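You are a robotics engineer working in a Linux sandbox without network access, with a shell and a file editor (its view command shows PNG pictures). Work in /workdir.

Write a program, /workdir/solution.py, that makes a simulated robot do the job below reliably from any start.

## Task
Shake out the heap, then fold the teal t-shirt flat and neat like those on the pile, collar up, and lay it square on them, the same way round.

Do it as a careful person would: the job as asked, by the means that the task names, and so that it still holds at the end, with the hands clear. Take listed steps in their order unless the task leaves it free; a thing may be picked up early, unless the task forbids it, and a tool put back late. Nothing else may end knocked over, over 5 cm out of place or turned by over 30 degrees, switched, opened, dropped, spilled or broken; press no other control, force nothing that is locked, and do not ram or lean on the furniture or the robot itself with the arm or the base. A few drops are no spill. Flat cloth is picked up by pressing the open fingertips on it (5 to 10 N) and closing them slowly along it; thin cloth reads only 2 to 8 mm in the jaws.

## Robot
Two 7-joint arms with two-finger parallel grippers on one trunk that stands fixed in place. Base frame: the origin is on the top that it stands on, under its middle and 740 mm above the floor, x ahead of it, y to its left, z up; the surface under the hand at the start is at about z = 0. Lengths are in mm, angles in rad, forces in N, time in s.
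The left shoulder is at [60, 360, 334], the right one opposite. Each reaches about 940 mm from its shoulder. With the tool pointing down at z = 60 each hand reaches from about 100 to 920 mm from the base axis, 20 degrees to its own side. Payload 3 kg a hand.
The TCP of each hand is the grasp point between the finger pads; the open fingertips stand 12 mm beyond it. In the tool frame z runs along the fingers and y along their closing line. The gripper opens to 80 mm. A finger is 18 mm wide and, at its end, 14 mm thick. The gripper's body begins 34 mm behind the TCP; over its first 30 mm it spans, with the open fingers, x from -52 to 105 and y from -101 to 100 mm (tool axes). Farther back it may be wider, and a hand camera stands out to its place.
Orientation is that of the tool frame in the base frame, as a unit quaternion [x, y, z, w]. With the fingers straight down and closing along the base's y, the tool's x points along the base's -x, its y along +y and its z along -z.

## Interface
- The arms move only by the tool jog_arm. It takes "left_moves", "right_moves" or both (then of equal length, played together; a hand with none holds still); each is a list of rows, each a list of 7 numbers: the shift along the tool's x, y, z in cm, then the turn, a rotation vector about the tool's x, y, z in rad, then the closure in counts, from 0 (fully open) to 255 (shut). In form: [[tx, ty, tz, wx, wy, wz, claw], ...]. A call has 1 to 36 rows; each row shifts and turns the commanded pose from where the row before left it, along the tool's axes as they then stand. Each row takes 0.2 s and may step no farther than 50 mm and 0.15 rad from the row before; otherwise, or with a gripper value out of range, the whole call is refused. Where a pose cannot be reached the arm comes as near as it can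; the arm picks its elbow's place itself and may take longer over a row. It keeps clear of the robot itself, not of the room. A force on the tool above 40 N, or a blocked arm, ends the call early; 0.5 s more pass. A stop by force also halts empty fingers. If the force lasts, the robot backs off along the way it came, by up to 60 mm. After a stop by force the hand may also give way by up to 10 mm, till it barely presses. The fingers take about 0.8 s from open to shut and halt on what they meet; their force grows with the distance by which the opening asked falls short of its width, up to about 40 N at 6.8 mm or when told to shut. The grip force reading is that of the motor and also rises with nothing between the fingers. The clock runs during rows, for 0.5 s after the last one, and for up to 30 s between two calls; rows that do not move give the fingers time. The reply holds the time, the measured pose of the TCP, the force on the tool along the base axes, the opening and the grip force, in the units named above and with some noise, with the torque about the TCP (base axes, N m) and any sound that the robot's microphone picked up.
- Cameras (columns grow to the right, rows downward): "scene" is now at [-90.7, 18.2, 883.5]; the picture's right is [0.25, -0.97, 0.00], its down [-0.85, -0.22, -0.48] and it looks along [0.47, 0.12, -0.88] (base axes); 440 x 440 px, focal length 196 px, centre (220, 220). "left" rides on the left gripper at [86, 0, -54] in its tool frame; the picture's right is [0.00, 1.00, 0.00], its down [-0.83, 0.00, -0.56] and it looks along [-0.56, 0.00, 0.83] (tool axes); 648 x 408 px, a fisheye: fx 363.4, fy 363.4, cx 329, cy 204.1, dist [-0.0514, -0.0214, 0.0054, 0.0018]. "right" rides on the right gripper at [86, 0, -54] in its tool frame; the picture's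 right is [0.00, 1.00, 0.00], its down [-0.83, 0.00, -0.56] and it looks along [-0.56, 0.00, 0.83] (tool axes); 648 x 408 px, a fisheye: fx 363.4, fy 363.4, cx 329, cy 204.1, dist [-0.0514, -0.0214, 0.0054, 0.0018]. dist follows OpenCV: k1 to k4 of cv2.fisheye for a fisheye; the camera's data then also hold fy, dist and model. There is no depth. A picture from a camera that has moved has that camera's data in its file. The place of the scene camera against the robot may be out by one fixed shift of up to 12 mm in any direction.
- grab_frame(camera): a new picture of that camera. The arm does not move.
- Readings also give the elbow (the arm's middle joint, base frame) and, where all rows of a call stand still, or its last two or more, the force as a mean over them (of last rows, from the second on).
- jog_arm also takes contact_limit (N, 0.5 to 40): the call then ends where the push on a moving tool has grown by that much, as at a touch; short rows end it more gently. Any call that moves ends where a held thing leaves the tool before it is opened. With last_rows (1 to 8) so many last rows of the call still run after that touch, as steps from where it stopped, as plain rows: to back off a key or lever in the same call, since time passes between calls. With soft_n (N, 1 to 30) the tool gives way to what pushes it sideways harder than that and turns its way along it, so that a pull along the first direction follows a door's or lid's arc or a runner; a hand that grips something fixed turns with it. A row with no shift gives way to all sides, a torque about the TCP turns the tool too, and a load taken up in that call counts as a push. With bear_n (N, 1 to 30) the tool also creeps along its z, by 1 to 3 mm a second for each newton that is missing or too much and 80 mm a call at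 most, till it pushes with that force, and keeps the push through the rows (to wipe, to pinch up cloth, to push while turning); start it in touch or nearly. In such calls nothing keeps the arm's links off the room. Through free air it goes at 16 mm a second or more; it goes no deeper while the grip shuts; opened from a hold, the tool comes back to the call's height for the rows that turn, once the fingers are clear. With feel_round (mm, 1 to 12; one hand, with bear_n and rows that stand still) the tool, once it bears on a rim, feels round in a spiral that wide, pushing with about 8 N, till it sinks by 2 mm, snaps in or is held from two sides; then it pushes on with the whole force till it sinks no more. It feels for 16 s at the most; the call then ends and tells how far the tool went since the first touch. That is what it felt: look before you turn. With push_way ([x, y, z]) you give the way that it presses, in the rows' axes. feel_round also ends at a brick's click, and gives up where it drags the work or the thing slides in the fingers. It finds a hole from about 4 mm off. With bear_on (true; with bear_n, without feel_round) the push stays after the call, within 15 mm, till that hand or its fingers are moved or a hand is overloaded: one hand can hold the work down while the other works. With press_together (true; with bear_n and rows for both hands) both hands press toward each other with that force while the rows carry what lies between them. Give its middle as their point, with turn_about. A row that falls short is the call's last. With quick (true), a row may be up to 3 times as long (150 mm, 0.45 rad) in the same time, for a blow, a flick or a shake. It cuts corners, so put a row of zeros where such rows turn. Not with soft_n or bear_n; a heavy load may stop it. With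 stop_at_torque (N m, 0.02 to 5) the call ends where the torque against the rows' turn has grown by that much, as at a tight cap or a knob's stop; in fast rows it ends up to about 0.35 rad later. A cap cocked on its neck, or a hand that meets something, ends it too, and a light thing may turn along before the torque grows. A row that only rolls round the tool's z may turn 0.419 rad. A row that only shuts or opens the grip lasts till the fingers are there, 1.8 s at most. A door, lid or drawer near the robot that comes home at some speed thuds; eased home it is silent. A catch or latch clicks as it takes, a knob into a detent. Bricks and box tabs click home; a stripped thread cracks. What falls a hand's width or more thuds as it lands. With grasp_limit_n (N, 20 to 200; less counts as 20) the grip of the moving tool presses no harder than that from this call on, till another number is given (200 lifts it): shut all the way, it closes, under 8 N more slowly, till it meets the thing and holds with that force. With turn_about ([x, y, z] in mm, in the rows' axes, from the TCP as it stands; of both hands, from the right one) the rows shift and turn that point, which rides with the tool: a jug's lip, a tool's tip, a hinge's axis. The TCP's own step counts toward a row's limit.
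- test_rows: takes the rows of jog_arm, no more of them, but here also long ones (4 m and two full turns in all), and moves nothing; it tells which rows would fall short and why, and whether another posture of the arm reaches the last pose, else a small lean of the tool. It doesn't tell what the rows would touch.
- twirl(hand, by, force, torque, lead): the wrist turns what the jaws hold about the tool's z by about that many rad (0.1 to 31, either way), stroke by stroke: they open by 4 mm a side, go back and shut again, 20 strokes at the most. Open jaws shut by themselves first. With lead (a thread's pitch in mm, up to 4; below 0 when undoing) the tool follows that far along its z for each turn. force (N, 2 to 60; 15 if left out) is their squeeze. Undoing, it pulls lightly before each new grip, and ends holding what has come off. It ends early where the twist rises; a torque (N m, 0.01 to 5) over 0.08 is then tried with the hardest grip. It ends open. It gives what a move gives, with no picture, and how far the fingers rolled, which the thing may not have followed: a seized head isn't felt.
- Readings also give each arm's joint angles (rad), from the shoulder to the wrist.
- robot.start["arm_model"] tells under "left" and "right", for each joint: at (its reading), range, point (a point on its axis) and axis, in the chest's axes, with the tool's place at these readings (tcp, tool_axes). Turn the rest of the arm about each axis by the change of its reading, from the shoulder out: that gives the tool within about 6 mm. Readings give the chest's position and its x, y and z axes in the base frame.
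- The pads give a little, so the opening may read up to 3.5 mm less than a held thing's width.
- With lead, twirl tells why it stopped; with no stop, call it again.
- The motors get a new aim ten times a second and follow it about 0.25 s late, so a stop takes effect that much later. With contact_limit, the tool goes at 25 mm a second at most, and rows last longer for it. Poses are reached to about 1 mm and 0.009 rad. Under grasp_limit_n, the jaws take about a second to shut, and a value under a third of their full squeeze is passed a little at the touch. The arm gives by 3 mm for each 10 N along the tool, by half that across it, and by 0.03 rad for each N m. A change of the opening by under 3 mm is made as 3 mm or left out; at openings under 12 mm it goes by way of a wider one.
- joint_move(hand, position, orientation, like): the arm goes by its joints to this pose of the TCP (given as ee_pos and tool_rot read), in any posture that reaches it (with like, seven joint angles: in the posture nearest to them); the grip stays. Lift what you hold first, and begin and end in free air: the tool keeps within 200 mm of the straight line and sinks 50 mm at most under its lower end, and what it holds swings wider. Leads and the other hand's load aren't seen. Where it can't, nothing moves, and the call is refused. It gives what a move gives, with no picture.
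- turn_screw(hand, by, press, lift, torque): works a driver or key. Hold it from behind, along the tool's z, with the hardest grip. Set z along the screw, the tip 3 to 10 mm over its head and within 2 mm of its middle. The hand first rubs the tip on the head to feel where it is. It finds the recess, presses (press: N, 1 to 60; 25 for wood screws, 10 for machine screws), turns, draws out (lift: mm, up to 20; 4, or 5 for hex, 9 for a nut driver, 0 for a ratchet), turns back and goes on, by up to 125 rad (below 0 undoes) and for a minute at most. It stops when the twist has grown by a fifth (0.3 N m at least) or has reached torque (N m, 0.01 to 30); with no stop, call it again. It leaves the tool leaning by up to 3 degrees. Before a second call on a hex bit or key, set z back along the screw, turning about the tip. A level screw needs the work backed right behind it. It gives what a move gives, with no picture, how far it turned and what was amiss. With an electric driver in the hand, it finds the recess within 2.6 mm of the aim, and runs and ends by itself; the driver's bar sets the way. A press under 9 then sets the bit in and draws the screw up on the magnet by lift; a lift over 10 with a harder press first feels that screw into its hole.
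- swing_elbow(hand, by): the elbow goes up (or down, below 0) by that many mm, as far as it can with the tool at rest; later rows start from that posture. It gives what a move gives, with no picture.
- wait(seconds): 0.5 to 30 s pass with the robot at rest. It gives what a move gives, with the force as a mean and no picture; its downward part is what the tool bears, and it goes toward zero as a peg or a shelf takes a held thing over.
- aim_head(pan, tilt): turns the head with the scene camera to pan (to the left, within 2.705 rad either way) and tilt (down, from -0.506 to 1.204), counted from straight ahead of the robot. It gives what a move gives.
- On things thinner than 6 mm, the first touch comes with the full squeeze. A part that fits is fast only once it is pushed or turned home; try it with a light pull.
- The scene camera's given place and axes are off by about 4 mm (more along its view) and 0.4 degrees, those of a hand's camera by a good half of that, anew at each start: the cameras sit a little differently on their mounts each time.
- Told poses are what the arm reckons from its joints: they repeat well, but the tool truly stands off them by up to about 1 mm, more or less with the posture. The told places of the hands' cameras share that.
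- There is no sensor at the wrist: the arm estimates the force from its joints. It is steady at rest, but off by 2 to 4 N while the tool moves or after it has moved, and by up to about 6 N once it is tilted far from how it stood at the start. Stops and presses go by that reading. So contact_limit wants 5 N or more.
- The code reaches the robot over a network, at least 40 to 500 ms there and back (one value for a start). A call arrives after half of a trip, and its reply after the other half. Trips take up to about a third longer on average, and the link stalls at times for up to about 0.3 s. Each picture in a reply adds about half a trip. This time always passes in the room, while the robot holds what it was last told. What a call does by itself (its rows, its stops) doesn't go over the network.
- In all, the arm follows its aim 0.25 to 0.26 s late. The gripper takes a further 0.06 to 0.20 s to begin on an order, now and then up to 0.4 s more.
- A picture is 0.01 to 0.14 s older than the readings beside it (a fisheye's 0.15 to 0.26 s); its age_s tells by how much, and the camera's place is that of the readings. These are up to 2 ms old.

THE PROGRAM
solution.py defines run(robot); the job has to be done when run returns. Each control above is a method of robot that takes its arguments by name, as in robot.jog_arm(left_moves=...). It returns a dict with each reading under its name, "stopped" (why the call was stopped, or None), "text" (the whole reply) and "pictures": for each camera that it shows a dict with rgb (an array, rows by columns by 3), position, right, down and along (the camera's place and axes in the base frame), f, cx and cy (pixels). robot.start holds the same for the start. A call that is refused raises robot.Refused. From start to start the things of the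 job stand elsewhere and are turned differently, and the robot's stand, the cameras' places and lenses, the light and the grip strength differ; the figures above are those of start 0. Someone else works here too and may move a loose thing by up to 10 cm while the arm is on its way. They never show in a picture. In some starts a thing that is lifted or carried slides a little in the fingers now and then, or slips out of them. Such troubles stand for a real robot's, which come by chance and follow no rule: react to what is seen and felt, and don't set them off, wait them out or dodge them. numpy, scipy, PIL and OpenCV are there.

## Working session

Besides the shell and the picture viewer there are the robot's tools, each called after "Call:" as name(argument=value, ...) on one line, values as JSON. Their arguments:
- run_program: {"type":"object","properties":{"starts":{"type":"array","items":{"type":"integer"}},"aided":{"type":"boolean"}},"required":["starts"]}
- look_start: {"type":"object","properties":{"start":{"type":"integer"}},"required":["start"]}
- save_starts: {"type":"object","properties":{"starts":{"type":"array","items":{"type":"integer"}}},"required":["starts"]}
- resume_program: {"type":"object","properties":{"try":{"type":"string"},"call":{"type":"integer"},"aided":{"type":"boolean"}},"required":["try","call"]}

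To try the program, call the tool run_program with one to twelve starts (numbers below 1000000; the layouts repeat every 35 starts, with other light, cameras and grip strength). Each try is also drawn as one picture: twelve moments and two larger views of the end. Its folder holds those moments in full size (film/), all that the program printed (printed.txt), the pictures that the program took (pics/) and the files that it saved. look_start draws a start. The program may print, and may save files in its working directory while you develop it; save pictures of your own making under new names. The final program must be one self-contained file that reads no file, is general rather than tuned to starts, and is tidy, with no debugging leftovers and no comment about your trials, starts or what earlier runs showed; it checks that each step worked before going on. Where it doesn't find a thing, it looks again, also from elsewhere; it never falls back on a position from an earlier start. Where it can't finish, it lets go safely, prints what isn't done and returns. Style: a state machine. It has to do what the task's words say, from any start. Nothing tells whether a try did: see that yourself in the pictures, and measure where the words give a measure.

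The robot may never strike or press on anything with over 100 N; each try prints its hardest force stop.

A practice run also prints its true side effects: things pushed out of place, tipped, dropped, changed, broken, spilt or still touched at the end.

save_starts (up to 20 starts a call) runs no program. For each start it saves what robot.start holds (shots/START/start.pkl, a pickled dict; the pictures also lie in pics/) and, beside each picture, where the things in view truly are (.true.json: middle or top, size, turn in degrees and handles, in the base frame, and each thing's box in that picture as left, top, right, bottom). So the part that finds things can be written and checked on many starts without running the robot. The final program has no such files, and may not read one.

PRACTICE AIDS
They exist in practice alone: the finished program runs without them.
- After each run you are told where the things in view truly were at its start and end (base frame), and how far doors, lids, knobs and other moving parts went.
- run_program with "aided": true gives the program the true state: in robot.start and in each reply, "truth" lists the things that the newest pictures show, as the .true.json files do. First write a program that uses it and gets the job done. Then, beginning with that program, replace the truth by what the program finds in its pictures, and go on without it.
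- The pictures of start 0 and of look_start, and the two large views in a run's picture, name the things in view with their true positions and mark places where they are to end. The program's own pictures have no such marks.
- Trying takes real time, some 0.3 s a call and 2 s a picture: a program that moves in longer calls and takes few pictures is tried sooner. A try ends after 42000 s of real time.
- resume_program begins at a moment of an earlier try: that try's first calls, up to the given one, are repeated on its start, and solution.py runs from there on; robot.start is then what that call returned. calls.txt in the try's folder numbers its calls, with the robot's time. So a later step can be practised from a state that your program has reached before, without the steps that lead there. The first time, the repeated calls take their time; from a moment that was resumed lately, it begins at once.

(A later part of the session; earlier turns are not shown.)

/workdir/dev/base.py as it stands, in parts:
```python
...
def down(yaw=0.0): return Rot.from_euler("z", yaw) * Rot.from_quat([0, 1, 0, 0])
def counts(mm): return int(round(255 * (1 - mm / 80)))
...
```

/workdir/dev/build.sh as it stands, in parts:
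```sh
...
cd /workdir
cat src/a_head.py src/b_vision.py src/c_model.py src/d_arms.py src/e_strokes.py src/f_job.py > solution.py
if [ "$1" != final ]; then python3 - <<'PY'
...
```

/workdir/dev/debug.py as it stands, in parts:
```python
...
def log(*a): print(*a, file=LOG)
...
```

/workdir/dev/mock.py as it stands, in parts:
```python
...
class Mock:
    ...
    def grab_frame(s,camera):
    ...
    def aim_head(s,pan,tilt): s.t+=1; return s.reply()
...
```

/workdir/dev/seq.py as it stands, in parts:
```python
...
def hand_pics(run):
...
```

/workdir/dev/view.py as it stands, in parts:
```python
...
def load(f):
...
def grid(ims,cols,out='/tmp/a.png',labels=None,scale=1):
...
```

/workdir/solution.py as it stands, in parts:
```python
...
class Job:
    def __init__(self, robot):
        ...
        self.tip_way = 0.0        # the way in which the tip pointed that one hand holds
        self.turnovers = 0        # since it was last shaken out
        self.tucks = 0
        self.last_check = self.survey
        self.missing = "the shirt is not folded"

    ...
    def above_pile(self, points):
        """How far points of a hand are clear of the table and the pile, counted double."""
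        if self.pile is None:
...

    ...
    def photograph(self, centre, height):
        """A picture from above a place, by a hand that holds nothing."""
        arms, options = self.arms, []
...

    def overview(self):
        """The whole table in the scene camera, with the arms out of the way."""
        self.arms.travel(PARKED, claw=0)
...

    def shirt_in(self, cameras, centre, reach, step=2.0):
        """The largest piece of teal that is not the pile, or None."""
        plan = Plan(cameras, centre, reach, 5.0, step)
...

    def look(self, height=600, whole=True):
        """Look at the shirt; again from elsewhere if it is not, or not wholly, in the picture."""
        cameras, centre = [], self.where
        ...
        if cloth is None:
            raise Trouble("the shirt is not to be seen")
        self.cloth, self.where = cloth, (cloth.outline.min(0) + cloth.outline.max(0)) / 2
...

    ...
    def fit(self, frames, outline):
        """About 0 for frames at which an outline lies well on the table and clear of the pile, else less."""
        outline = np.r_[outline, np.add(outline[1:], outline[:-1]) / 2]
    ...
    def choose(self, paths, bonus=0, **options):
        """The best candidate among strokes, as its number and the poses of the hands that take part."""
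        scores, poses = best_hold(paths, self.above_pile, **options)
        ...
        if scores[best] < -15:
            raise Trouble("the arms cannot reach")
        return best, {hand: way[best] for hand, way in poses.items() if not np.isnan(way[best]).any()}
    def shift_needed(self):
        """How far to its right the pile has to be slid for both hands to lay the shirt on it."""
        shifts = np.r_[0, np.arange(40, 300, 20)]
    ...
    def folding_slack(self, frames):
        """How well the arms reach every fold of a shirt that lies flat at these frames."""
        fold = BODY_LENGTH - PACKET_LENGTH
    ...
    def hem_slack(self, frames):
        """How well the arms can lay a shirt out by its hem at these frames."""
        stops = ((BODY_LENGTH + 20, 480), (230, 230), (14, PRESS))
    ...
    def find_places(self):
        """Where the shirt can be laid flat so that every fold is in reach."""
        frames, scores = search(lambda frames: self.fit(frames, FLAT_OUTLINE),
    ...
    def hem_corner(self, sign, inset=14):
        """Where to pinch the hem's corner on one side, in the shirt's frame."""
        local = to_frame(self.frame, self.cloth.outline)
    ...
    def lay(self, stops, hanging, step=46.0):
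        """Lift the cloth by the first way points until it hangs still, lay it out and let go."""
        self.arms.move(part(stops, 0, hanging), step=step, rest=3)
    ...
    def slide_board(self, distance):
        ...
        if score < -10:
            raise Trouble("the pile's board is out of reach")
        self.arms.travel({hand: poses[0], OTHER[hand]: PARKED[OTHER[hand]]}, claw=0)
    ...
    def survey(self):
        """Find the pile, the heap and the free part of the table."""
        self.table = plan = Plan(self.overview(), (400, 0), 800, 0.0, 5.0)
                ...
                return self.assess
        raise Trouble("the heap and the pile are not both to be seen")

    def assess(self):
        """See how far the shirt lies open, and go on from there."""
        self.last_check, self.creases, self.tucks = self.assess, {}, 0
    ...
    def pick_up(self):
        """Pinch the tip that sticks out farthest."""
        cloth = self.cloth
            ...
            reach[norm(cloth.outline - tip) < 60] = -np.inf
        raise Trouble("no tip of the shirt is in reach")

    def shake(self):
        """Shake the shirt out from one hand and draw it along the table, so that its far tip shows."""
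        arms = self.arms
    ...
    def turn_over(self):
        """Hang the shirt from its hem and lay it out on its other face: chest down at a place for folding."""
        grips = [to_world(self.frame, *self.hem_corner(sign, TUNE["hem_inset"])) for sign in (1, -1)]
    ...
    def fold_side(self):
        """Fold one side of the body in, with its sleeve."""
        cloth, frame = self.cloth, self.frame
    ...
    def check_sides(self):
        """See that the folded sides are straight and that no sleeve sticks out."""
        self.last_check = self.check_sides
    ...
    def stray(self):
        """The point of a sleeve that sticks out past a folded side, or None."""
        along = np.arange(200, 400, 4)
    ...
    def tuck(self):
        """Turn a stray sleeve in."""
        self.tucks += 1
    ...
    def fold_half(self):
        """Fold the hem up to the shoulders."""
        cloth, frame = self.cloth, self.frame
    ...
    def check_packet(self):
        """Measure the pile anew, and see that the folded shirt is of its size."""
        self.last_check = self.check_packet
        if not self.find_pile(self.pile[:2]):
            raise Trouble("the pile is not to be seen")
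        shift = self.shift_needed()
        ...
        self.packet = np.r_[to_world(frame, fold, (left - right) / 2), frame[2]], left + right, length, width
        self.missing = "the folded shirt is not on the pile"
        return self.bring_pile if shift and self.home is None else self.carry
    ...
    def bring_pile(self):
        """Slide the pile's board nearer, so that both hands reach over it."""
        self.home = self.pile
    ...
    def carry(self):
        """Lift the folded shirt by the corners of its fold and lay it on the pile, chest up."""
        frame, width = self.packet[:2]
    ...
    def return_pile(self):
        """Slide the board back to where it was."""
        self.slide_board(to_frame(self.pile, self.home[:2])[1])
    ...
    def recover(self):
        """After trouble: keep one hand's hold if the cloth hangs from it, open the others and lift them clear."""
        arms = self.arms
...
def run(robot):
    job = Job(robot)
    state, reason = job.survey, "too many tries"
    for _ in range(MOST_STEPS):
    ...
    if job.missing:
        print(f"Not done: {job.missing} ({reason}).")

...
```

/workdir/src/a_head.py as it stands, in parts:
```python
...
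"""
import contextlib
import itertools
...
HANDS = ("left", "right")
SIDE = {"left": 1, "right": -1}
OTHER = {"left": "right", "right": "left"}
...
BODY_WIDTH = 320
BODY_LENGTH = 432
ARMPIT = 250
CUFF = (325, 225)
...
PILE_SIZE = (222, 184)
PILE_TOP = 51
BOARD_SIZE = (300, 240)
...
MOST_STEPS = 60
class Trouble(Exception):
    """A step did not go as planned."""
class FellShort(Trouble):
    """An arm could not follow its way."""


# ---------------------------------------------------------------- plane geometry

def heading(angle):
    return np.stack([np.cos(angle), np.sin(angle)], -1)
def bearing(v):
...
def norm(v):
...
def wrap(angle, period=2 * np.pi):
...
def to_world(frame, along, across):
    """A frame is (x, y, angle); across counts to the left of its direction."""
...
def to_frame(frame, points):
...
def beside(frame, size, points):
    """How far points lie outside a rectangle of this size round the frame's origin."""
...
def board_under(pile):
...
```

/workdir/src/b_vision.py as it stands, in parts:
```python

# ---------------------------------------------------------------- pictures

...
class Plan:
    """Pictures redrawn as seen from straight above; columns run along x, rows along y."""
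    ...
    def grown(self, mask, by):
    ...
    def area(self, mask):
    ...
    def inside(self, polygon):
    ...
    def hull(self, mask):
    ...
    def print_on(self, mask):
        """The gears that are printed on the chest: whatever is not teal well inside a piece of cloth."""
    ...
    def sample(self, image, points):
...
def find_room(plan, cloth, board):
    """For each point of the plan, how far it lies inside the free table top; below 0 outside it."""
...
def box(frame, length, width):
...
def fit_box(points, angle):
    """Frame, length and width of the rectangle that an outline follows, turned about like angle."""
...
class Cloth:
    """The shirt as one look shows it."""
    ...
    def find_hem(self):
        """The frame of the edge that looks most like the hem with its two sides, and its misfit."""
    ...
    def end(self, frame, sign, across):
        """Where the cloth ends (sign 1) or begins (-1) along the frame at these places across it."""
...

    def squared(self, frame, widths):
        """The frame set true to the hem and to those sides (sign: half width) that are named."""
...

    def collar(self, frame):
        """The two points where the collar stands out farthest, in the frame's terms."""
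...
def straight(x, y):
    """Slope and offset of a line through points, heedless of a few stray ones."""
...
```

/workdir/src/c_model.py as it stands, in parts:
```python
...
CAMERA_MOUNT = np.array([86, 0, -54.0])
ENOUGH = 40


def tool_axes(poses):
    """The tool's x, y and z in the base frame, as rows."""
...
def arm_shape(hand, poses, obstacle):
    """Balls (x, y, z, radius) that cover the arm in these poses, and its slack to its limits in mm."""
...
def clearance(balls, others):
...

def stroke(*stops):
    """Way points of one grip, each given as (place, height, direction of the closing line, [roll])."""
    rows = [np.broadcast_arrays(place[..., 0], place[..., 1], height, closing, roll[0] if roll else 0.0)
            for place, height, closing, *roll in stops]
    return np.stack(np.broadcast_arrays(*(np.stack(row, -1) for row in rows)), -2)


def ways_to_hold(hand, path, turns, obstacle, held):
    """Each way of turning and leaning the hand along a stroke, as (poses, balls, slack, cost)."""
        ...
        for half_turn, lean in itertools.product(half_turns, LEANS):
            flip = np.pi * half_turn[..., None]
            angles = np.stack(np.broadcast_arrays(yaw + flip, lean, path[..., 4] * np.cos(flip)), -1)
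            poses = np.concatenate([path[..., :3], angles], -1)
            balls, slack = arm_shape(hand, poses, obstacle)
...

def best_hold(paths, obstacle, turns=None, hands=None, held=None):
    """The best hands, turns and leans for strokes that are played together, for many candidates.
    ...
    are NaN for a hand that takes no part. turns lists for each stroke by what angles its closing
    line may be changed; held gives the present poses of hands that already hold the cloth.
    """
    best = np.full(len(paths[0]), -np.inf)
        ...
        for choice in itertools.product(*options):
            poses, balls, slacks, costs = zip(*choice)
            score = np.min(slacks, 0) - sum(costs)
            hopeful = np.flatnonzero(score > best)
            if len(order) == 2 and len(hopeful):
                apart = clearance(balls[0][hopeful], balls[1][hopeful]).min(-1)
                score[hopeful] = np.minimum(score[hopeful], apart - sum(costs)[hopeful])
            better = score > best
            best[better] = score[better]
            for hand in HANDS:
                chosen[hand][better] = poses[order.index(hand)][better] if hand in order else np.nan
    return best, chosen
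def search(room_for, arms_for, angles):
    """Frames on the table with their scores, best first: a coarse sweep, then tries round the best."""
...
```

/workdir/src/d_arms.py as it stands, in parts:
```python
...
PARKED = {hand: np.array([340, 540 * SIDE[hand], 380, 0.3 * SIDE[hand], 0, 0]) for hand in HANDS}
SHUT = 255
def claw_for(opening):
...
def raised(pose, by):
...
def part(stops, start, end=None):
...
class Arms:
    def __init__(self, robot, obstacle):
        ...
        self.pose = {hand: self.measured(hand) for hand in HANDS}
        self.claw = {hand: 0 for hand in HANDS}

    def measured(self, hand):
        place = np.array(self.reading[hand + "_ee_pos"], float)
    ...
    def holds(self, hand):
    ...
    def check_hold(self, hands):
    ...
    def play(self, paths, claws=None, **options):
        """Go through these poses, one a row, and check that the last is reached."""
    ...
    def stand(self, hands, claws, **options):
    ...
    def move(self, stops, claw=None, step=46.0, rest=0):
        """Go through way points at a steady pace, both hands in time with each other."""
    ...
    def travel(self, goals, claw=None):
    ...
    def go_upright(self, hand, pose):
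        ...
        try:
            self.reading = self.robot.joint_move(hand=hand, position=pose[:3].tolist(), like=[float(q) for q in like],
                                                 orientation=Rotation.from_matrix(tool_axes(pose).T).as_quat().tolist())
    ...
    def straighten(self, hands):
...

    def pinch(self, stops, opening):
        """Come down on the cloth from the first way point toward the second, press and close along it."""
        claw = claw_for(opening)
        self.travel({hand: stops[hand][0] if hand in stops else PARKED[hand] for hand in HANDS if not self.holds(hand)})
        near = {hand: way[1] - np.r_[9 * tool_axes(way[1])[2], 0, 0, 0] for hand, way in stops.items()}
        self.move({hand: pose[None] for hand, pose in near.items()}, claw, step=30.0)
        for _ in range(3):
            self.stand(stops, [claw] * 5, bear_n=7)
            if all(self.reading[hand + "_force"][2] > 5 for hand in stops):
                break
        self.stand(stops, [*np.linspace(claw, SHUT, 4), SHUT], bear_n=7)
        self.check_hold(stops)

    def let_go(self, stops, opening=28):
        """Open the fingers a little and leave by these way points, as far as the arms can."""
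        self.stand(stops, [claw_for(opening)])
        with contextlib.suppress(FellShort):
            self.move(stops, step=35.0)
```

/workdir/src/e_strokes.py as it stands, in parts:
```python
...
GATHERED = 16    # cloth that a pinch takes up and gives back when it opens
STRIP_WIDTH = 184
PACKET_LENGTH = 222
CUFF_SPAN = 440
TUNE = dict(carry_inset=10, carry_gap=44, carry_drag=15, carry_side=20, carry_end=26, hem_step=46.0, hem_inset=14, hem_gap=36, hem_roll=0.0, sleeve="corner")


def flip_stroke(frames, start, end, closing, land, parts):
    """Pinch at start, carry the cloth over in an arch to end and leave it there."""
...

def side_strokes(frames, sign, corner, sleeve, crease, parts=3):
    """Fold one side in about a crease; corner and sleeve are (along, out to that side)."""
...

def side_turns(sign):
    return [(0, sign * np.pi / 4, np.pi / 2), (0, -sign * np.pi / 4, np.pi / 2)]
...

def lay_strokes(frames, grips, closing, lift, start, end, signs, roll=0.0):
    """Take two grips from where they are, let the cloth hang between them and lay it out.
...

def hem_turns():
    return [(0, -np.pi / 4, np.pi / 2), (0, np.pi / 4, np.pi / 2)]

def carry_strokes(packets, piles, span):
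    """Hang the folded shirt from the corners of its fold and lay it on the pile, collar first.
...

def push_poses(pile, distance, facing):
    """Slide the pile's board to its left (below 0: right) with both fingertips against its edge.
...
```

```bash
cd /workdir && cp -r src /tmp/src_012 && python3 - <<'E'
import re
def sub(p,a,b,n=1):
    s=open(p).read(); assert s.count(a)>=1,(p,a); open(p,'w').write(s.replace(a,b) if n==0 else s.replace(a,b,n))
def between(p,a,b,new):
    s=open(p).read(); i=s.index(a); j=s.index(b,i) if b else len(s); open(p,'w').write(s[:i]+new+s[j:])

# ---- vision
p='src/b_vision.py'
between(p,'    def squared(','    def collar(','''    def squared(self, frame, sides):
        """The frame set true to the hem and to the sides that are named, as sign: (slope, half width at the hem)."""
        along = np.arange(30, 210, 10)
        for _ in range(3):
            lines = [sign * (straight(along, self.side(frame, sign, along)) - line) for sign, line in sides.items()]
            slope, shift = np.clip(np.mean(lines, 0), (-0.15, -40), (0.15, 40))
            hem = np.clip(np.median(self.end(frame, -1, np.arange(-60, 61, 10))), -60, 60)
            frame = np.r_[to_world(frame, hem, shift), frame[2] + np.arctan(slope)]
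        return frame

    def is_cuff(self, tip):
        """Whether a second corner lies a sleeve's width from this one."""
        disc = self.plan.disc(60)
        filled = cv2.filter2D(self.mask.astype(np.float32), -1, disc / disc.sum())
        beside_tip = self.outline[abs(norm(self.outline - tip) - 95) < 28]
        return (self.plan.sample(filled, beside_tip) < 0.35).any()

''')

# ---- model
p='src/c_model.py'
sub(p,'def best_hold(paths, obstacle, turns=None, hands=None, held=None):','def best_hold(paths, obstacle, turns=None, hands=None, held=None, shunned=()):')
sub(p,'''    line may be changed; held gives the present poses of hands that already hold the cloth.
''','''    line may be changed; held gives the present poses of hands that already hold the cloth;
    shunned lists pinches that have failed, each as the hands' poses.
''')
sub(p,'''            poses, balls, slacks, costs = zip(*choice)
            score = np.min(slacks, 0) - sum(costs)
            hopeful = np.flatnonzero(score > best)
            if len(order) == 2 and len(hopeful):
                apart = clearance(balls[0][hopeful], balls[1][hopeful]).min(-1)
                score[hopeful] = np.minimum(score[hopeful], apart - sum(costs)[hopeful])
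''','''            poses, balls, slacks, costs = zip(*choice)
            cost = sum(costs)
            for pinch, (hand, way) in itertools.product(shunned, zip(order, poses)):
                cost = cost + 8 * (abs(way[:, 1] - pinch.get(hand, np.inf)) < ALIKE).all(-1)
            score = np.min(slacks, 0) - cost
            hopeful = np.flatnonzero(score > best)
            if len(order) == 2 and len(hopeful):
                apart = clearance(balls[0][hopeful], balls[1][hopeful]).min(-1)
                score[hopeful] = np.minimum(score[hopeful], apart - cost[hopeful])
''')
sub(p,'ENOUGH = 40\n','ENOUGH = 40\nALIKE = (30, 30, 30, 0.2, 0.1, 0.1)  # poses that differ by less count as the same\n')

# ---- arms
p='src/d_arms.py'
sub(p,'''        self.claw = {hand: 0 for hand in HANDS}
''','''        self.claw = {hand: 0 for hand in HANDS}
        self.last_pinch = {}
''')
between(p,'    def pinch(','    def let_go(','''    def pinch(self, stops, opening):
        """Come down on the cloth from the first way point toward the second, press and close along it."""
        claw = claw_for(opening)
        self.last_pinch = {hand: way[1] for hand, way in stops.items()}
        self.travel({hand: stops[hand][0] if hand in stops else PARKED[hand] for hand in HANDS if not self.holds(hand)})
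        near = {hand: pose - np.r_[(5 + 6 * abs(pose[4])) * tool_axes(pose)[2], 0, 0, 0] for hand, pose in self.last_pinch.items()}
        self.move({hand: pose[None] for hand, pose in near.items()}, claw, step=30.0)
        for _ in range(3):
            self.stand(stops, [claw] * 6, bear_n=7)
            if all(self.reading[hand + "_force"][2] > 4.5 for hand in stops):
                break
        try:
            self.stand(stops, [*np.linspace(claw, SHUT, 4), SHUT], bear_n=7)
        except Trouble as stop:
            if "left the tool" not in str(stop):
                raise
            self.stand(stops, [SHUT] * 2, bear_n=7)
        self.check_hold(stops)

''')

# ---- strokes
p='src/e_strokes.py'
between(p,'STRIP_WIDTH = 184','def flip_stroke','''CUFF_SPAN = 420
PACKET_SIZE = (226, 178)
OPEN_SIDE = (0.0, BODY_WIDTH / 2)
FOLDED_SIDE = (0.035, 80)  # slope and half width at the hem: narrower there, as the lower half lies hidden
TUNE = dict(hem_inset=4, hem_gap=30, sleeve_inset=10, one_hand=False, carry_drag=30)


''')
between(p,'def side_strokes','def side_turns','''def side_strokes(frames, sign, corner, sleeve, parts=3):
    """Fold one side in; corner and sleeve are (along, out to that side)."""
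    strokes = []
    for (along, out), land in ((corner, 26), (sleeve, 32)):
        crease = np.polyval(FOLDED_SIDE, along) + 4
        strokes.append(flip_stroke(frames, (along, sign * out), (along, sign * (2 * crease - out + GATHERED)), np.pi / 2, land, parts))
    return strokes


''')
between(p,'def lay_strokes','def hem_turns','''def lay_strokes(frames, grips, closing, lift, start, end):
    """Take two grips from where they are, let the cloth hang between them and lay it out.

    start and end are (along, height, half span) in the frames; the first grip ends on their right.
    """
    middle, line = np.mean(grips, 0), bearing(grips[0] - grips[1])
    turn = wrap(frames[:, 2] - np.pi / 2 - line)
    over = to_world(frames, start[0], 0)
    stops = [(middle + share * (over - middle), height, line + share * turn,
              (1 - share) * norm(grips[0] - grips[1]) / 2 + share * start[2], share * turn)
             for share, height in ((0.15, 0.4 * lift), (0.45, 0.85 * lift), (0.75, lift), (1, lift))]
    for share in (0, 0.33, 0.67, 1):
        along, height, span = np.add(start, share * np.subtract(end, start))
        stops.append((to_world(frames, along, 0), height, line + turn, span, turn))
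    strokes = []
    for grip, angle, side in zip(grips, closing, (1, -1)):
        way = [(place + side * np.asarray(span)[..., None] * heading(across), height, angle + turned)
               for place, height, across, span, turned in stops]
        away = way[-1][0] + 20 * np.sign(end[0] - start[0]) * heading(frames[:, 2])
        strokes.append(stroke((grip, CLEAR, angle), (grip, PRESS, angle), *way, (away, 50, angle + turn), (away, CLEAR, angle + turn)))
    return strokes


def turn_over_strokes(frames, grips, closing):
    """Hang the shirt from the left and right corner of its hem and lay it on its other face."""
    span = min(norm(grips[0] - grips[1]) + 15, BODY_WIDTH - 26) / 2
    return lay_strokes(frames, grips, [closing] * 2, 480, (BODY_LENGTH + 20, 440, span), (14, 22, span))


''')
between(p,'def carry_strokes','def push_poses','''def carry_strokes(packets, piles, width=PACKET_SIZE[1]):
    """Hang the folded shirt from the corners of its fold and lay it on the pile, collar first.

    A packet's frame starts in the middle of its fold and points to its collar.
    """
    packets, piles = np.broadcast_arrays(packets, piles)
    length = PILE_SIZE[0]
    near, far = -length / 2 - TUNE["carry_drag"], length / 2 - 10
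    lifted = np.c_[to_world(packets, 170, 0), packets[:, 2]]
    over = np.c_[to_world(piles, near, 0), packets[:, 2] + wrap(piles[:, 2] - packets[:, 2])]
    piles = np.c_[piles[:, :2], over[:, 2]]
    laying = ((near, length), ((near + far) / 2, 0.55 * length), (far - 20, 42), (far, 26), (far + 20, 51), (far + 20, 116))
    stops = [(packets, 10, CLEAR), (packets, 10, PRESS + 7), (packets, 60, 150),
             *((lifted + share * (over - lifted), 0, PILE_TOP + length + 50) for share in (0, 0.33, 0.67, 1)),
             *((piles, along, PILE_TOP + height) for along, height in laying)]
    return [stroke(*((to_world(frames, along, sign * (width / 2 - 20)), height, frames[:, 2]) for frames, along, height in stops))
            for sign in (1, -1)]


''')
# roll is no longer used by strokes
p='src/c_model.py'
between(p,'def stroke(','def ways_to_hold','''def stroke(*stops):
    """Way points of one grip, each given as (place, height, direction of the closing line)."""
    rows = [np.stack(np.broadcast_arrays(place[..., 0], place[..., 1], height, closing), -1) for place, height, closing in stops]
    return np.stack(np.broadcast_arrays(*rows), -2)


''')
sub(p,'''            flip = np.pi * half_turn[..., None]
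            angles = np.stack(np.broadcast_arrays(yaw + flip, lean, path[..., 4] * np.cos(flip)), -1)
''','''            angles = np.stack(np.broadcast_arrays(yaw + np.pi * half_turn[..., None], lean, 0.0), -1)
''')
E
cat > src/f_job.py <<'E'


# ---------------------------------------------------------------- the job
# Outlines of one half of the shirt: (along, across, how far that point has to lie inside the table's edge).

LINE_OUTLINE = [(10, 0, 20), (50, 90, 20), (180, 90, 0), (320, 60, 0)]
SPREAD_OUTLINE = [(0, 0, 35), (0, 160, 35), (150, 160, 0), (300, 215, -20), (330, 100, -20), (330, 0, -20)]
FLAT_OUTLINE = [(0, 0, 10), (0, 160, 15), (125, 160, -10), (ARMPIT, 195, -15), (*CUFF, -10), (380, 160, -30),
                (BODY_LENGTH, 50, -30), (BODY_LENGTH, 0, -30)]


class Job:
    def __init__(self, robot):
        self.robot = robot
        self.arms = Arms(robot, self.above_pile)
        self.pile = None          # frame: its middle, pointing from the collar to the fold
        self.pile_outline = self.pile_print = None  # in that frame
        self.home = None          # where the pile belongs, while its board is slid aside
        self.table = self.room = None
        self.places = None        # frames where the shirt can be folded, and their scores
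        self.where = None         # about where the shirt is
        self.cloth = None         # the last look at it
        self.spread_at = None     # the frame at which it has just been spread
        self.frame = None         # its frame, once it lies flat
        self.folded = []          # the sides that are folded in
        self.packet = None        # frame and width of the folded shirt
        self.tip_way = 0.0        # the way in which the tip pointed that one hand holds
        self.counts = collections.Counter()
        self.shunned = []         # pinches after which something went wrong
        self.last_check = self.survey
        self.missing = "the shirt is not folded"

    # ------------------------------------------------------------ looking

    def above_pile(self, points):
        """How far points of a hand are clear of the table and the pile, counted double."""
        if self.pile is None:
            return 2 * points[..., 2]
        return 2 * np.maximum(beside(self.pile, PILE_SIZE, points), points[..., 2] - PILE_TOP + 4)

    def room_at(self, points):
        return self.table.sample(self.room, points)

    def photograph(self, centre, height):
        """A picture from above a place, by a hand that holds nothing."""
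        arms, options = self.arms, []
        free = [hand for hand in HANDS if not arms.holds(hand)]
        for hand, yaw, lower, aside in itertools.product(free, (0, 0.4, -0.4), (0, 60, 120), (0, 80, 160)):
            pose = np.array([centre[0] + 25, centre[1] + aside * SIDE[hand], height - lower, yaw, 0.45, 0])
            pose[:3] -= CAMERA_MOUNT @ tool_axes(pose)
            other = OTHER[hand]
            balls, slack = arm_shape(hand, pose, self.above_pile)
            others, _ = arm_shape(other, PARKED[other] if other in free else arms.pose[other], self.above_pile)
            cost = 10 * abs(yaw) + (lower + aside) / 8 + norm(pose[:3] - arms.pose[hand][:3]) / 200
            options.append((min(slack, clearance(balls, others), ENOUGH) - cost, hand, pose))
        _, hand, pose = max(options, key=lambda option: option[0])
        arms.travel({h: pose if h == hand else PARKED[h] for h in free}, claw=0)
        if len(free) == 2:
            arms.straighten(free)
        return self.robot.grab_frame(camera=hand)["pictures"][hand]

    def overview(self):
        """The whole table in the scene camera, with the arms out of the way."""
        self.arms.travel(PARKED, claw=0)
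        self.robot.aim_head(pan=0.0, tilt=0.95)
        return [self.robot.grab_frame(camera="scene")["pictures"]["scene"]]

    def shirt_in(self, cameras, centre, reach, step=2.0):
        """The largest piece of teal that is not the pile, or None."""
        plan = Plan(cameras, centre, reach, 5.0, step)
        corners = box(self.pile, *np.add(PILE_SIZE, 24))
        hidden = [corners]
        for camera in cameras:
            eye = np.asarray(camera["position"])
            hidden.append(eye[:2] + (corners - eye[:2]) * (eye[2] - 5) / (eye[2] - PILE_TOP))
        pile = plan.inside(cv2.convexHull(np.vstack(hidden).astype(np.float32))[:, 0])
        blobs = plan.blobs(plan.teal & ~pile & (self.room_at(plan.points) > -150), 2500)
        return Cloth(plan, blobs[0]) if blobs else None

    def look(self, height=600, whole=True):
        """Look at the shirt; again from elsewhere if it is not, or not wholly, in the picture."""
        cameras, centre = [], self.where
        for _ in range(3):
            cameras.append(self.photograph(centre, height))
            cloth = self.shirt_in(cameras, self.where, 430)
            if cloth is None:
                if not whole:
                    break
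                afar = self.shirt_in(self.overview(), (400, 0), 800, 5.0)
                if afar is None:
                    break
                cameras, centre, self.where = [], afar.middle, afar.middle
                continue
            cut = cloth.mask & cloth.plan.grown(~cloth.plan.seen, 6)
            if not whole or not cut.any():
                break
            centre = (cloth.middle + cloth.plan.points[cut].mean(0)) / 2
        if cloth is None:
            raise Trouble("the shirt is not to be seen")
        self.cloth, self.where = cloth, (cloth.outline.min(0) + cloth.outline.max(0)) / 2
        return cloth

    def look_at_pile(self, near, top):
        """The outline of the pile nearest to a place and the middle of the print on it, or None."""
        camera = self.photograph(near, 450)
        plan = Plan([camera], near, 300, top - 12, 1.5)
        blobs = [plan.hull(blob) for blob in plan.blobs(plan.teal, 12000)]
        blob = min(blobs, key=lambda blob: norm(plan.points[blob].mean(0) - near), default=None)
        if blob is None or plan.area(plan.print_on(blob)) < 1500:
            return None
        return plan.outline(blob), plan.points[plan.print_on(blob)].mean(0)

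    def find_pile(self, near):
        """Measure the pile, if it is about there and nothing lies on it; tell whether it was."""
        for _ in range(2):
            sight = self.look_at_pile(near, PILE_TOP)
            if sight is None:
                return False
            outline, gears = sight
            near = outline.mean(0)
            frame, *size = fit_box(outline, bearing(gears - near))
            if abs(np.subtract(size, PILE_SIZE)).max() < 15:
                self.pile, self.pile_outline, self.pile_print = frame, to_frame(frame, outline), to_frame(frame, gears)
                return True
        return False

    # ------------------------------------------------------------ choosing places and hands

    def fit(self, frames, outline):
        """About 0 for frames at which an outline lies well on the table and clear of the pile, else less."""
        outline = np.r_[outline, np.add(outline[1:], outline[:-1]) / 2]
        along, across, margin = np.r_[outline, outline * (1, -1, 1)].T
        points = to_world(frames[:, None], along, across)
        room = np.minimum(self.room_at(points) - margin, beside(self.pile, PILE_SIZE, points) - 35)
        return (np.minimum(room.min(-1), 0) + 0.8 * np.minimum(room - 30, 0).mean(-1)
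                - 0.03 * norm(points.mean(1) - (420, 0)))

    def choose(self, paths, bonus=0, least=-15, **options):
        """The best candidate among strokes, as its number and the poses of the hands that take part."""
        scores, poses = best_hold(paths, self.above_pile, shunned=self.shunned, **options)
        best = np.argmax(scores + bonus)
        if scores[best] < least:
            raise OutOfReach("the arms cannot reach")
        return best, {hand: way[best] for hand, way in poses.items() if not np.isnan(way[best]).any()}

    def shift_needed(self):
        """How far to its right the pile has to be slid for both hands to lay the shirt on it."""
        shifts = np.r_[0, np.arange(40, 360, 20)]
        piles = np.c_[to_world(self.pile, 0 * shifts, -shifts), self.pile[2] + 0 * shifts]
        paths = [path[:, 6:] for path in carry_strokes(piles, piles)]
        scores, _ = best_hold(paths, lambda points: 2 * points[..., 2], hands=HANDS)
        return shifts[np.argmax(np.minimum(scores, 22) - 0.04 * shifts - 6 * (shifts > 0))]

    def folding_slack(self, frames):
        """How well the arms reach every fold of a shirt that lies flat at these frames."""
        length, width = PACKET_SIZE
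        fold = BODY_LENGTH - length
        pile = np.r_[to_world(self.pile, 0, -self.shift_needed()), self.pile[2]]
        carry = carry_strokes(np.c_[to_world(frames, fold, 0), frames[:, 2]], pile)
        packet = to_world(frames[:, None], np.linspace(fold, BODY_LENGTH, 5).repeat(2), np.tile((0.5, -0.5), 5) * width)
        grips = [(10, 0)] if TUNE["one_hand"] else [(10, 62), (10, -62)]
        scores = [np.minimum(2 * beside(board_under(pile), BOARD_SIZE, packet).min(-1) - 40, ENOUGH),
                  best_hold([path[:, 1:8] for path in carry], self.above_pile, hands=HANDS)[0],
                  best_hold(half_strokes(frames, grips, fold), self.above_pile)[0]]
        for sign in (1, -1):
            scores.append(best_hold(side_strokes(frames, sign, (14, 146), (330, 205)), self.above_pile, side_turns(sign))[0])
        return np.min(scores, 0) + 0.05 * (np.sum(scores, 0) - len(scores) * ENOUGH)

    def hem_slack(self, frames):
        """How well the arms can lay a shirt out by its hem at these frames."""
        stops = ((BODY_LENGTH + 20, 480), (230, 230), (14, 22))
        paths = [stroke(*[(to_world(frames, along, across), height, frames[:, 2]) for along, height in stops])
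                 for across in (146, -146)]
        return best_hold(paths, self.above_pile)[0]

    def find_places(self):
        """Where the shirt can be laid flat so that every fold is in reach."""
        frames, scores = search(lambda frames: self.fit(frames, FLAT_OUTLINE),
                                lambda frames: np.minimum(self.hem_slack(frames), self.folding_slack(frames)),
                                self.pile[2] + np.radians(np.arange(-90, 91, 10)))
        self.places = frames[:300], scores[:300]

    def hem_corner(self, sign, inset):
        """Where to pinch the hem's corner on one side, in the shirt's frame."""
        local = to_frame(self.frame, self.cloth.outline)
        local = local[local[:, 0] < 120]
        return local[np.argmax(sign * local[:, 1] - local[:, 0])] + (inset, -14 * sign)

    def edges(self, sign, along):
        return self.cloth.side(self.frame, sign, along)

    # ------------------------------------------------------------ moves that several states share

    def lay(self, stops, hanging, step=46.0):
        """Lift the cloth by the first way points until it hangs still, lay it out and let go."""
        self.arms.move(part(stops, 0, hanging), step=step, rest=3)
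        self.arms.check_hold(stops)
        self.arms.move(part(stops, hanging, -2), step=step)
        self.arms.check_hold(stops)
        self.arms.let_go(part(stops, -2))

    def flip(self, stops, opening):
        self.arms.pinch(stops, opening)
        self.arms.move(part(stops, 2, -2), step=32.0)
        self.arms.check_hold(stops)
        self.arms.let_go(part(stops, -2))

    def slide_board(self, distance):
        options = []
        for hand, facing, turns in itertools.product(HANDS, (1, -1), (-1, 0, 1)):
            poses = push_poses(self.pile, distance, facing) + (0, 0, 0, 2 * np.pi * turns, 0, 0)
            slack = arm_shape(hand, poses, lambda points: ENOUGH + points[..., 2])[1].min()
            options.append((min(slack, 15) + 2 * facing, hand, poses))
        score, hand, poses = max(options, key=lambda option: option[0])
        if score < -25:
            raise OutOfReach("the pile's board is out of reach")
        self.arms.travel({hand: poses[0], OTHER[hand]: PARKED[OTHER[hand]]}, claw=0)
        self.arms.move({hand: poses[1:2]}, step=30.0)
        self.arms.move({hand: poses[2:3]}, step=6.0)
        self.arms.move({hand: poses[3:4]}, step=12.0, rest=1)
        self.pile = np.r_[to_world(self.pile, 0, distance), self.pile[2]]
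        self.arms.move({hand: poses[4:]}, step=25.0)

    # ------------------------------------------------------------ states: shaking out

    def survey(self):
        """Find the pile, the heap and the free part of the table."""
        self.table = plan = Plan(self.overview(), (400, 0), 800, 0.0, 5.0)
        blobs = [blob for blob in plan.blobs(plan.teal, 8000) if 100 < plan.points[blob].mean(0)[0] < 800][:2]
        blobs.sort(key=lambda blob: -plan.area(plan.print_on(plan.hull(blob))))
        for pile, heap in itertools.permutations(blobs, 2):
            if self.find_pile(plan.points[pile].mean(0)):
                self.where = plan.points[heap].mean(0)
                self.room = find_room(plan, heap, beside(board_under(self.pile), BOARD_SIZE, plan.points) < 5)
                self.find_places()
                return self.pick_up
        raise Trouble("the heap and the pile are not both to be seen")

    def pick_up(self):
        """Pinch the tip that sticks out farthest."""
        self.last_check = self.pick_up
        cloth = self.look()
        reach = norm(cloth.outline - cloth.middle) + np.minimum(self.room_at(cloth.outline), 0)
        hand = "right" if self.pile[1] > 0 else "left"
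        for _ in range(4):
            tip, way = cloth.tip(reach)
            grip = (tip - 22 * way)[None]
            path = stroke((grip, 170, bearing(way)), (grip, PRESS, bearing(way)), (grip, 330, bearing(way)))
            for hands in ([hand], [OTHER[hand]]):
                with contextlib.suppress(OutOfReach):
                    self.arms.pinch(self.choose([path], least=0, turns=[(0, 0.5, -0.5)], hands=hands)[1], 40)
                    self.tip_way = bearing(way)
                    return self.shake
            reach[norm(cloth.outline - tip) < 60] = -np.inf
        raise OutOfReach("no tip of the shirt is in reach")

    def shake(self):
        """Shake the shirt out from one hand and draw it along the table, so that its far tip shows."""
        arms = self.arms
        self.counts["regrips"] = 0
        hand = next(hand for hand in HANDS if arms.holds(hand))
        held = arms.pose[hand]
        closing = self.tip_way + wrap(held[3] + np.pi / 2 - self.tip_way, np.pi)

        def draw(frames):
            along = closing + wrap(frames[:, 2] + np.pi - closing)
            return stroke((held[:2], 250, closing), (frames[:, :2], 610, along), (frames[:, :2], 480, along),
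                          (to_world(frames, 200, 0), 305, along), (to_world(frames, 400, 0), 130, along))

        def arms_for(frames):
            line = draw(frames)
            tip = stroke(*[(to_world(frames, 60, across), PRESS, frames[:, 2]) for across in (0, -80, 0, 80, 0)])
            drawn = best_hold([line], self.above_pile, hands=[hand], held=arms.pose)[0]
            met = best_hold([line[:, [-1] * 5], tip], self.above_pile, [[0], (0, 0.6, -0.6)], [hand, OTHER[hand]])[0]
            return np.minimum(drawn, met) - 8 * abs(wrap(frames[:, 2] - SIDE[hand] * np.pi / 2))

        self.last_check = self.pick_up
        frames, _ = search(lambda frames: self.fit(frames, LINE_OUTLINE), arms_for,
                           SIDE[hand] * np.pi / 2 + np.radians(np.arange(-60, 61, 15)))
        way = self.choose([draw(frames[:1])], hands=[hand], held=arms.pose)[1][hand]
        arms.travel({OTHER[hand]: PARKED[OTHER[hand]]}, claw=0)
        arms.move({hand: [way[0], raised(way[1], -70)]})
        with contextlib.suppress(FellShort):
            arms.play({hand: raised(way[1], np.array([0, -70, 0, -70, 0, -70, -70, -70]))}, quick=True)
        arms.check_hold([hand])
        arms.move({hand: way[2:]})
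        self.where = to_world(frames[0], 100, 0)
        return self.take_far_tip

    def take_far_tip(self):
        """Pinch the tip farthest from the holding hand, on its slimmer side: a sleeve rather than the hem."""
        arms = self.arms
        holder = next(hand for hand in HANDS if arms.holds(hand))
        hand, held = OTHER[holder], arms.pose[holder]
        cloth = self.look(430, whole=False)
        line = np.r_[held[:2], bearing(cloth.middle - held[:2])]
        along, across = to_frame(line, cloth.outline).T
        line[:2], _ = cloth.tip(along - 0.3 * abs(across))
        sign = min((1, -1), key=lambda sign: cloth.side(line, sign, (-60, -75, -90)).sum())
        grip = to_world(line, -20, sign * np.clip(cloth.side(line, sign, [-20]) - 12, 0, 25))
        path = stroke((grip, CLEAR, line[2]), (grip, PRESS + 2, line[2]))
        kept = stroke(*[(held[None, :2], held[2], held[3] + np.pi / 2)] * 2)
        _, stops = self.choose([kept, path], turns=[[0], (0, 0.6, -0.6)], hands=[holder, hand])
        arms.pinch({hand: stops[hand]}, 40)
        return self.spread

    def spread(self):
        """Stretch the shirt between both hands and lay it down."""
        arms = self.arms
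        grips = [arms.pose[hand][:2] for hand in HANDS]
        closing = [arms.pose[hand][3] + np.pi / 2 for hand in HANDS]
        wanted = self.places[0][0, 2] + np.pi

        def strokes(frames):
            span = CUFF_SPAN / 2
            return [path[:, 2:] for path in lay_strokes(frames, grips, closing, 380, (-27, 320, span), (310, 35, span - 5))]

        def arms_for(frames):
            corners = [stroke((to_world(frames, 14, across), PRESS, frames[:, 2])) for across in (-146, 146)]
            return np.minimum(best_hold(strokes(frames), self.above_pile, hands=HANDS, held=arms.pose)[0],
                              best_hold(corners, self.above_pile, hem_turns(), HANDS)[0]) - 15 * abs(wrap(frames[:, 2] - wanted))

        frames, _ = search(lambda frames: self.fit(frames, SPREAD_OUTLINE), arms_for, wanted + np.radians(np.arange(-60, 61, 10)))
        self.last_check, self.where, self.counts["turnovers"] = self.assess, to_world(frames[0], 170, 0), 0
        self.lay(self.choose(strokes(frames[:1]), hands=HANDS, held=arms.pose)[1], 4)
        self.spread_at = frames[0]
        return self.assess

    def assess(self):
        """See how far the shirt lies open, and go on from there."""
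        self.last_check, self.folded, self.counts["tucks"] = self.assess, [], 0
        cloth = self.look()
        frame, misfit = cloth.find_hem()
        if misfit > 8:
            return self.regrip if self.spread_at is not None and self.counts["regrips"] < 2 else self.pick_up
        self.frame = cloth.squared(frame, {1: OPEN_SIDE, -1: OPEN_SIDE})
        collar = cloth.collar(self.frame)[:, 0]
        shoulders = cloth.end(self.frame, 1, (-130, -90, 90, 130)) - collar.max() + (47, 27, 27, 47)
        short = max(BODY_LENGTH - 25 - collar.min(), np.ptp(collar), -shoulders.min())
        if cloth.print_shows or misfit > 7 or short > 16 + 2 * self.counts["turnovers"]:
            return self.turn_over
        if self.folding_slack(self.frame[None]) < min(-15, self.places[1][0] - 10):
            return self.turn_over
        self.spread_at = None
        return self.fold_side

    def regrip(self):
        """The two grips were not both sleeves: pair the tip that hung lowest with the one that belongs to it."""
        cloth = self.cloth
        along, across = to_frame(self.spread_at, cloth.outline).T
        self.spread_at = None
        self.counts["regrips"] += 1
        lowest = cloth.tip(-along)
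        ends = [cloth.tip(sign * across + 0.7 * along) for sign in (1, -1)]
        if along.min() > 310 - 150:
            return self.pick_up
        if not cloth.is_cuff(lowest[0]):
            other = min(ends, key=lambda end: abs(norm(end[0] - lowest[0]) - BODY_WIDTH))
            middle, line = (lowest[0] + other[0]) / 2, bearing(lowest[0] - other[0])
            self.frame = np.r_[middle, line + np.pi / 2 * np.sign(wrap(bearing(cloth.middle - middle) - line))]
            return self.turn_over
        other = max(ends, key=lambda end: norm(end[0] - lowest[0]))
        paths = [stroke(*(((tip - 18 * way)[None], height, bearing(way)) for height in (CLEAR, PRESS))) for tip, way in (lowest, other)]
        try:
            _, stops = self.choose(paths, least=0, turns=[(0, 0.6, -0.6)] * 2)
        except OutOfReach:
            return self.pick_up
        self.arms.pinch(stops, 40)
        return self.spread

    def turn_over(self):
        """Hang the shirt from its hem and lay it out on its other face: chest down at a place for folding."""
        self.spread_at = None
        grips = [to_world(self.frame, *self.hem_corner(sign, TUNE["hem_inset"])) for sign in (1, -1)]
        chest_up = self.cloth.print_shows or not self.counts["turnovers"]
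        frames, scores = self.places
        reachable = best_hold(turn_over_strokes(frames, grips, self.frame[2]), self.above_pile, hem_turns())[0] > -15
        if not chest_up or not reachable.any():
            wanted = frames[0, 2] + (0 if chest_up else np.pi)

            def arms_for(frames):
                slack = best_hold(turn_over_strokes(frames, grips, self.frame[2]), self.above_pile, hem_turns())[0]
                return np.minimum(slack, 25) - 25 * abs(wrap(frames[:, 2] - wanted))

            frames, scores = search(lambda frames: self.fit(frames, FLAT_OUTLINE), arms_for,
                                    self.frame[2] + np.radians(np.arange(80, 281, 10)))
            frames, scores = frames[:1], scores[:1]
        try:
            best, stops = self.choose(turn_over_strokes(frames, grips, self.frame[2]), scores, turns=hem_turns())
        except OutOfReach:
            return self.pick_up
        self.arms.pinch(stops, TUNE["hem_gap"])
        self.counts["turnovers"] += 1
        self.where = to_world(frames[best], BODY_LENGTH / 2, 0)
        self.lay(part(stops, 2), 4)
        return self.assess

    # ------------------------------------------------------------ states: folding

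    def fold_side(self):
        """Fold one side of the body in, with its sleeve."""
        frame = self.frame
        sign = -self.folded[0] if self.folded else 1 if to_frame(frame, self.pile[:2])[1] > 0 else -1
        local = to_frame(frame, self.cloth.outline) * (1, sign)
        sleeve = local[local[:, 1] > local[:, 1].max() - 22].mean(0) - (0, TUNE["sleeve_inset"])
        strokes = side_strokes(frame[None], sign, self.hem_corner(sign, 14) * (1, sign), sleeve, 10)
        self.flip(self.choose(strokes, turns=side_turns(sign))[1], 36)
        self.folded.append(sign)
        return self.check_sides

    def check_sides(self):
        """See that the folded sides are straight and that no sleeve sticks out."""
        self.last_check = self.check_sides
        cloth = self.look()
        sides = {sign: FOLDED_SIDE if sign in self.folded else OPEN_SIDE for sign in (1, -1)}
        self.frame = cloth.squared(self.frame, {sign: OPEN_SIDE for sign in sides if sign not in self.folded} or sides)
        along = np.arange(30, 220, 10)
        for sign, line in sides.items():
            if np.percentile(abs(self.edges(sign, along) - np.polyval(line, along)), 80) > 16:
                return self.assess
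        if cloth.collar(self.frame)[:, 0].min() < BODY_LENGTH - 55:
            return self.assess
        if self.stray() is not None:
            return self.tuck if self.counts["tucks"] < 4 else self.assess
        return self.fold_half if len(self.folded) == 2 else self.fold_side

    def stray(self):
        """The point of a sleeve that sticks out past a folded side, or None."""
        along = np.arange(200, 370, 4)
        for sign in self.folded:
            edges = self.edges(sign, along)
            if edges.max() > np.median(self.edges(sign, np.arange(120, 230, 10))) + 17:
                return along[edges > edges.max() - 3].mean(), sign * edges.max()
        return None

    def tuck(self):
        """Turn a stray sleeve in."""
        self.counts["tucks"] += 1
        along, across = self.stray()
        path = flip_stroke(self.frame[None], (along, across - 7 * np.sign(across)), (along, 25 * np.sign(across)), 0, 48, 8)
        path[:, 1, 2] += 4
        self.flip(self.choose([path], turns=[(0, 0.4, -0.4)])[1], 30)
        return self.check_sides

    def fold_half(self):
        """Fold the hem up to the shoulders."""
        cloth, frame = self.cloth, self.frame
        crease = cloth.collar(frame)[:, 0].max() - PACKET_SIZE[0]
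        corners = [sign * (np.median(self.edges(sign, (25, 35, 45))) - 20) for sign in (1, -1)]
        if TUNE["one_hand"]:
            corners = [np.mean(corners)]
        paths = half_strokes(frame[None], [(cloth.end(frame, -1, [across])[0] + 10, across) for across in corners], crease, 14)
        for path in paths:
            path[:, 1, 2] += 3
        self.flip(self.choose(paths, turns=[(0, 0.4, -0.4)] * 2)[1], 42)
        self.where = to_world(frame, crease + PACKET_SIZE[0] / 2, 0)
        return self.check_packet

    def check_packet(self):
        """Measure the pile anew, and see that the folded shirt is of its size."""
        self.last_check = self.check_packet
        if not self.find_pile(self.pile[:2]):
            raise Trouble("the pile is not to be seen")
        cloth = self.look(450)
        frame, *size = fit_box(cloth.outline, self.frame[2])
        if abs(np.subtract(size, PILE_SIZE)).max() > 25:
            return self.pick_up
        self.frame = frame
        fold = np.median(cloth.end(frame, -1, np.arange(-70, 71, 10)))
        left, right = (np.median(self.edges(sign, fold + np.arange(20, 50, 5))) for sign in (1, -1))
        self.packet = np.r_[to_world(frame, fold, (left - right) / 2), frame[2]], left + right
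        self.missing = "the folded shirt is not on the pile"
        return self.bring_pile if self.home is None and self.shift_needed() else self.carry

    # ------------------------------------------------------------ states: onto the pile

    def bring_pile(self):
        """Slide the pile's board nearer, so that both hands reach over it."""
        self.home = self.pile
        self.slide_board(-self.shift_needed())
        return self.check_packet

    def carry(self):
        """Lift the folded shirt by the corners of its fold and lay it on the pile, chest up."""
        frame, width = self.packet
        _, stops = self.choose(carry_strokes(frame[None], self.pile[None], width), hands=HANDS)
        self.arms.pinch(stops, 60)
        self.lay(part(stops, 2), 5, 30.0)
        return self.check_pile

    def check_pile(self):
        self.photograph(self.pile[:2], 450)
        self.missing = None
        return None if self.home is None else self.return_pile

    def return_pile(self):
        """Slide the board back to where it was."""
        self.slide_board(to_frame(self.pile, self.home[:2])[1])
        self.home = None
        return self.check_pile

    def recover(self):
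        """After trouble: keep one hand's hold if the cloth hangs from it, open the others and lift them clear."""
        arms = self.arms
        self.counts["troubles"] += 1
        self.shunned.append(arms.last_pinch)
        arms.last_pinch = {}
        holder = next((hand for hand in HANDS if arms.holds(hand) and arms.pose[hand][2] > 200), None)
        loose = [hand for hand in HANDS if hand != holder]
        arms.let_go({hand: raised(arms.pose[hand], max(170 - arms.pose[hand][2], 0))[None] for hand in loose}, 40)
        if holder:
            self.tip_way = arms.pose[holder][3] + np.pi / 2
            return self.shake
        for hand in loose:
            if arms.pose[hand][2] > 100:
                arms.go_upright(hand, PARKED[hand])
        return self.last_check


def run(robot):
    job = Job(robot)
    state, reason = job.survey, "too many tries"
    for _ in range(MOST_STEPS):
        try:
            state = state()
        except (Trouble, robot.Refused) as trouble:
            state, reason = job.recover, str(trouble)
        if state is None:
            break
    if job.missing:
        print(f"Not done: {job.missing} ({reason}).")
E
python3 - <<'E'
p='/workdir/src/a_head.py'; s=open(p).read()
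s=s.replace('import contextlib','import collections\nimport contextlib')
s=s.replace('''    """An arm could not follow its way."""
''','''    """An arm could not follow its way."""


class OutOfReach(Trouble):
    """The arms have no good way to make a move."""
''')
open(p,'w').write(s)
E
cat > /tmp/regriptest.py <<'E'
import sys; sys.path.insert(0,'/workdir/dev')
from seq import *
from armdata import *
import pickle
ims=[];lab=[]
for s,k in ((0,46),(3,135),(3,161),(5,32),(5,54),(5,77),(5,103),(5,126),(5,151),(5,172),(7,31),(7,54),(7,78),(7,103),(7,127),(7,151),(7,175),(17,30),(17,53),(17,76)):
    run=f'/workdir/runs/012_start{s}'; L=open(run+'/log.txt').read().split('\n')
    f=[h for h in hand_pics(run) if h[0]==k][0][2]
    i=next(i for i,l in enumerate(L) if l.startswith(f'   {k} grab'))
    j=max(j for j in range(i) if L[j].startswith('   search')); F=np.array(L[j].split('[')[1].split(']')[0].split(),float)
    plan=Plan([load(f)],to_world(F,200,0),330,5.0); c=Cloth(plan,max(plan.blobs(plan.teal,2500)[:2],key=lambda b:-norm(plan.points[b].mean(0)-to_world(F,200,0))))
    along,across=to_frame(F,c.outline).T
    low=c.tip(-along); ends=[c.tip(sg*across+0.7*along) for sg in (1,-1)]
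    cuff=c.is_cuff(low[0])
    o=max(ends,key=lambda e:norm(e[0]-low[0])) if cuff else min(ends,key=lambda e:abs(norm(e[0]-low[0])-320))
    im=plan.rgb.astype(np.uint8).copy(); px=lambda p:tuple(int(v) for v in (p-plan.origin)/2)
    cv2.line(im,px(low[0]),px(o[0]),(255,0,0),1)
    for e in ends+[low]: cv2.circle(im,px(e[0]-18*e[1]),3,(255,255,0),-1)
    ims.append(np.ascontiguousarray(im.transpose(1,0,2)[::-1,::-1])); lab.append(f'{s}/{k} cuff={cuff} depth {310-along.min():.0f} d={norm(low[0]-o[0]):.0f}')
grid(ims,5,labels=lab,scale=0.9)
E
python3 /tmp/regriptest.py
```

```text
(no output)
```

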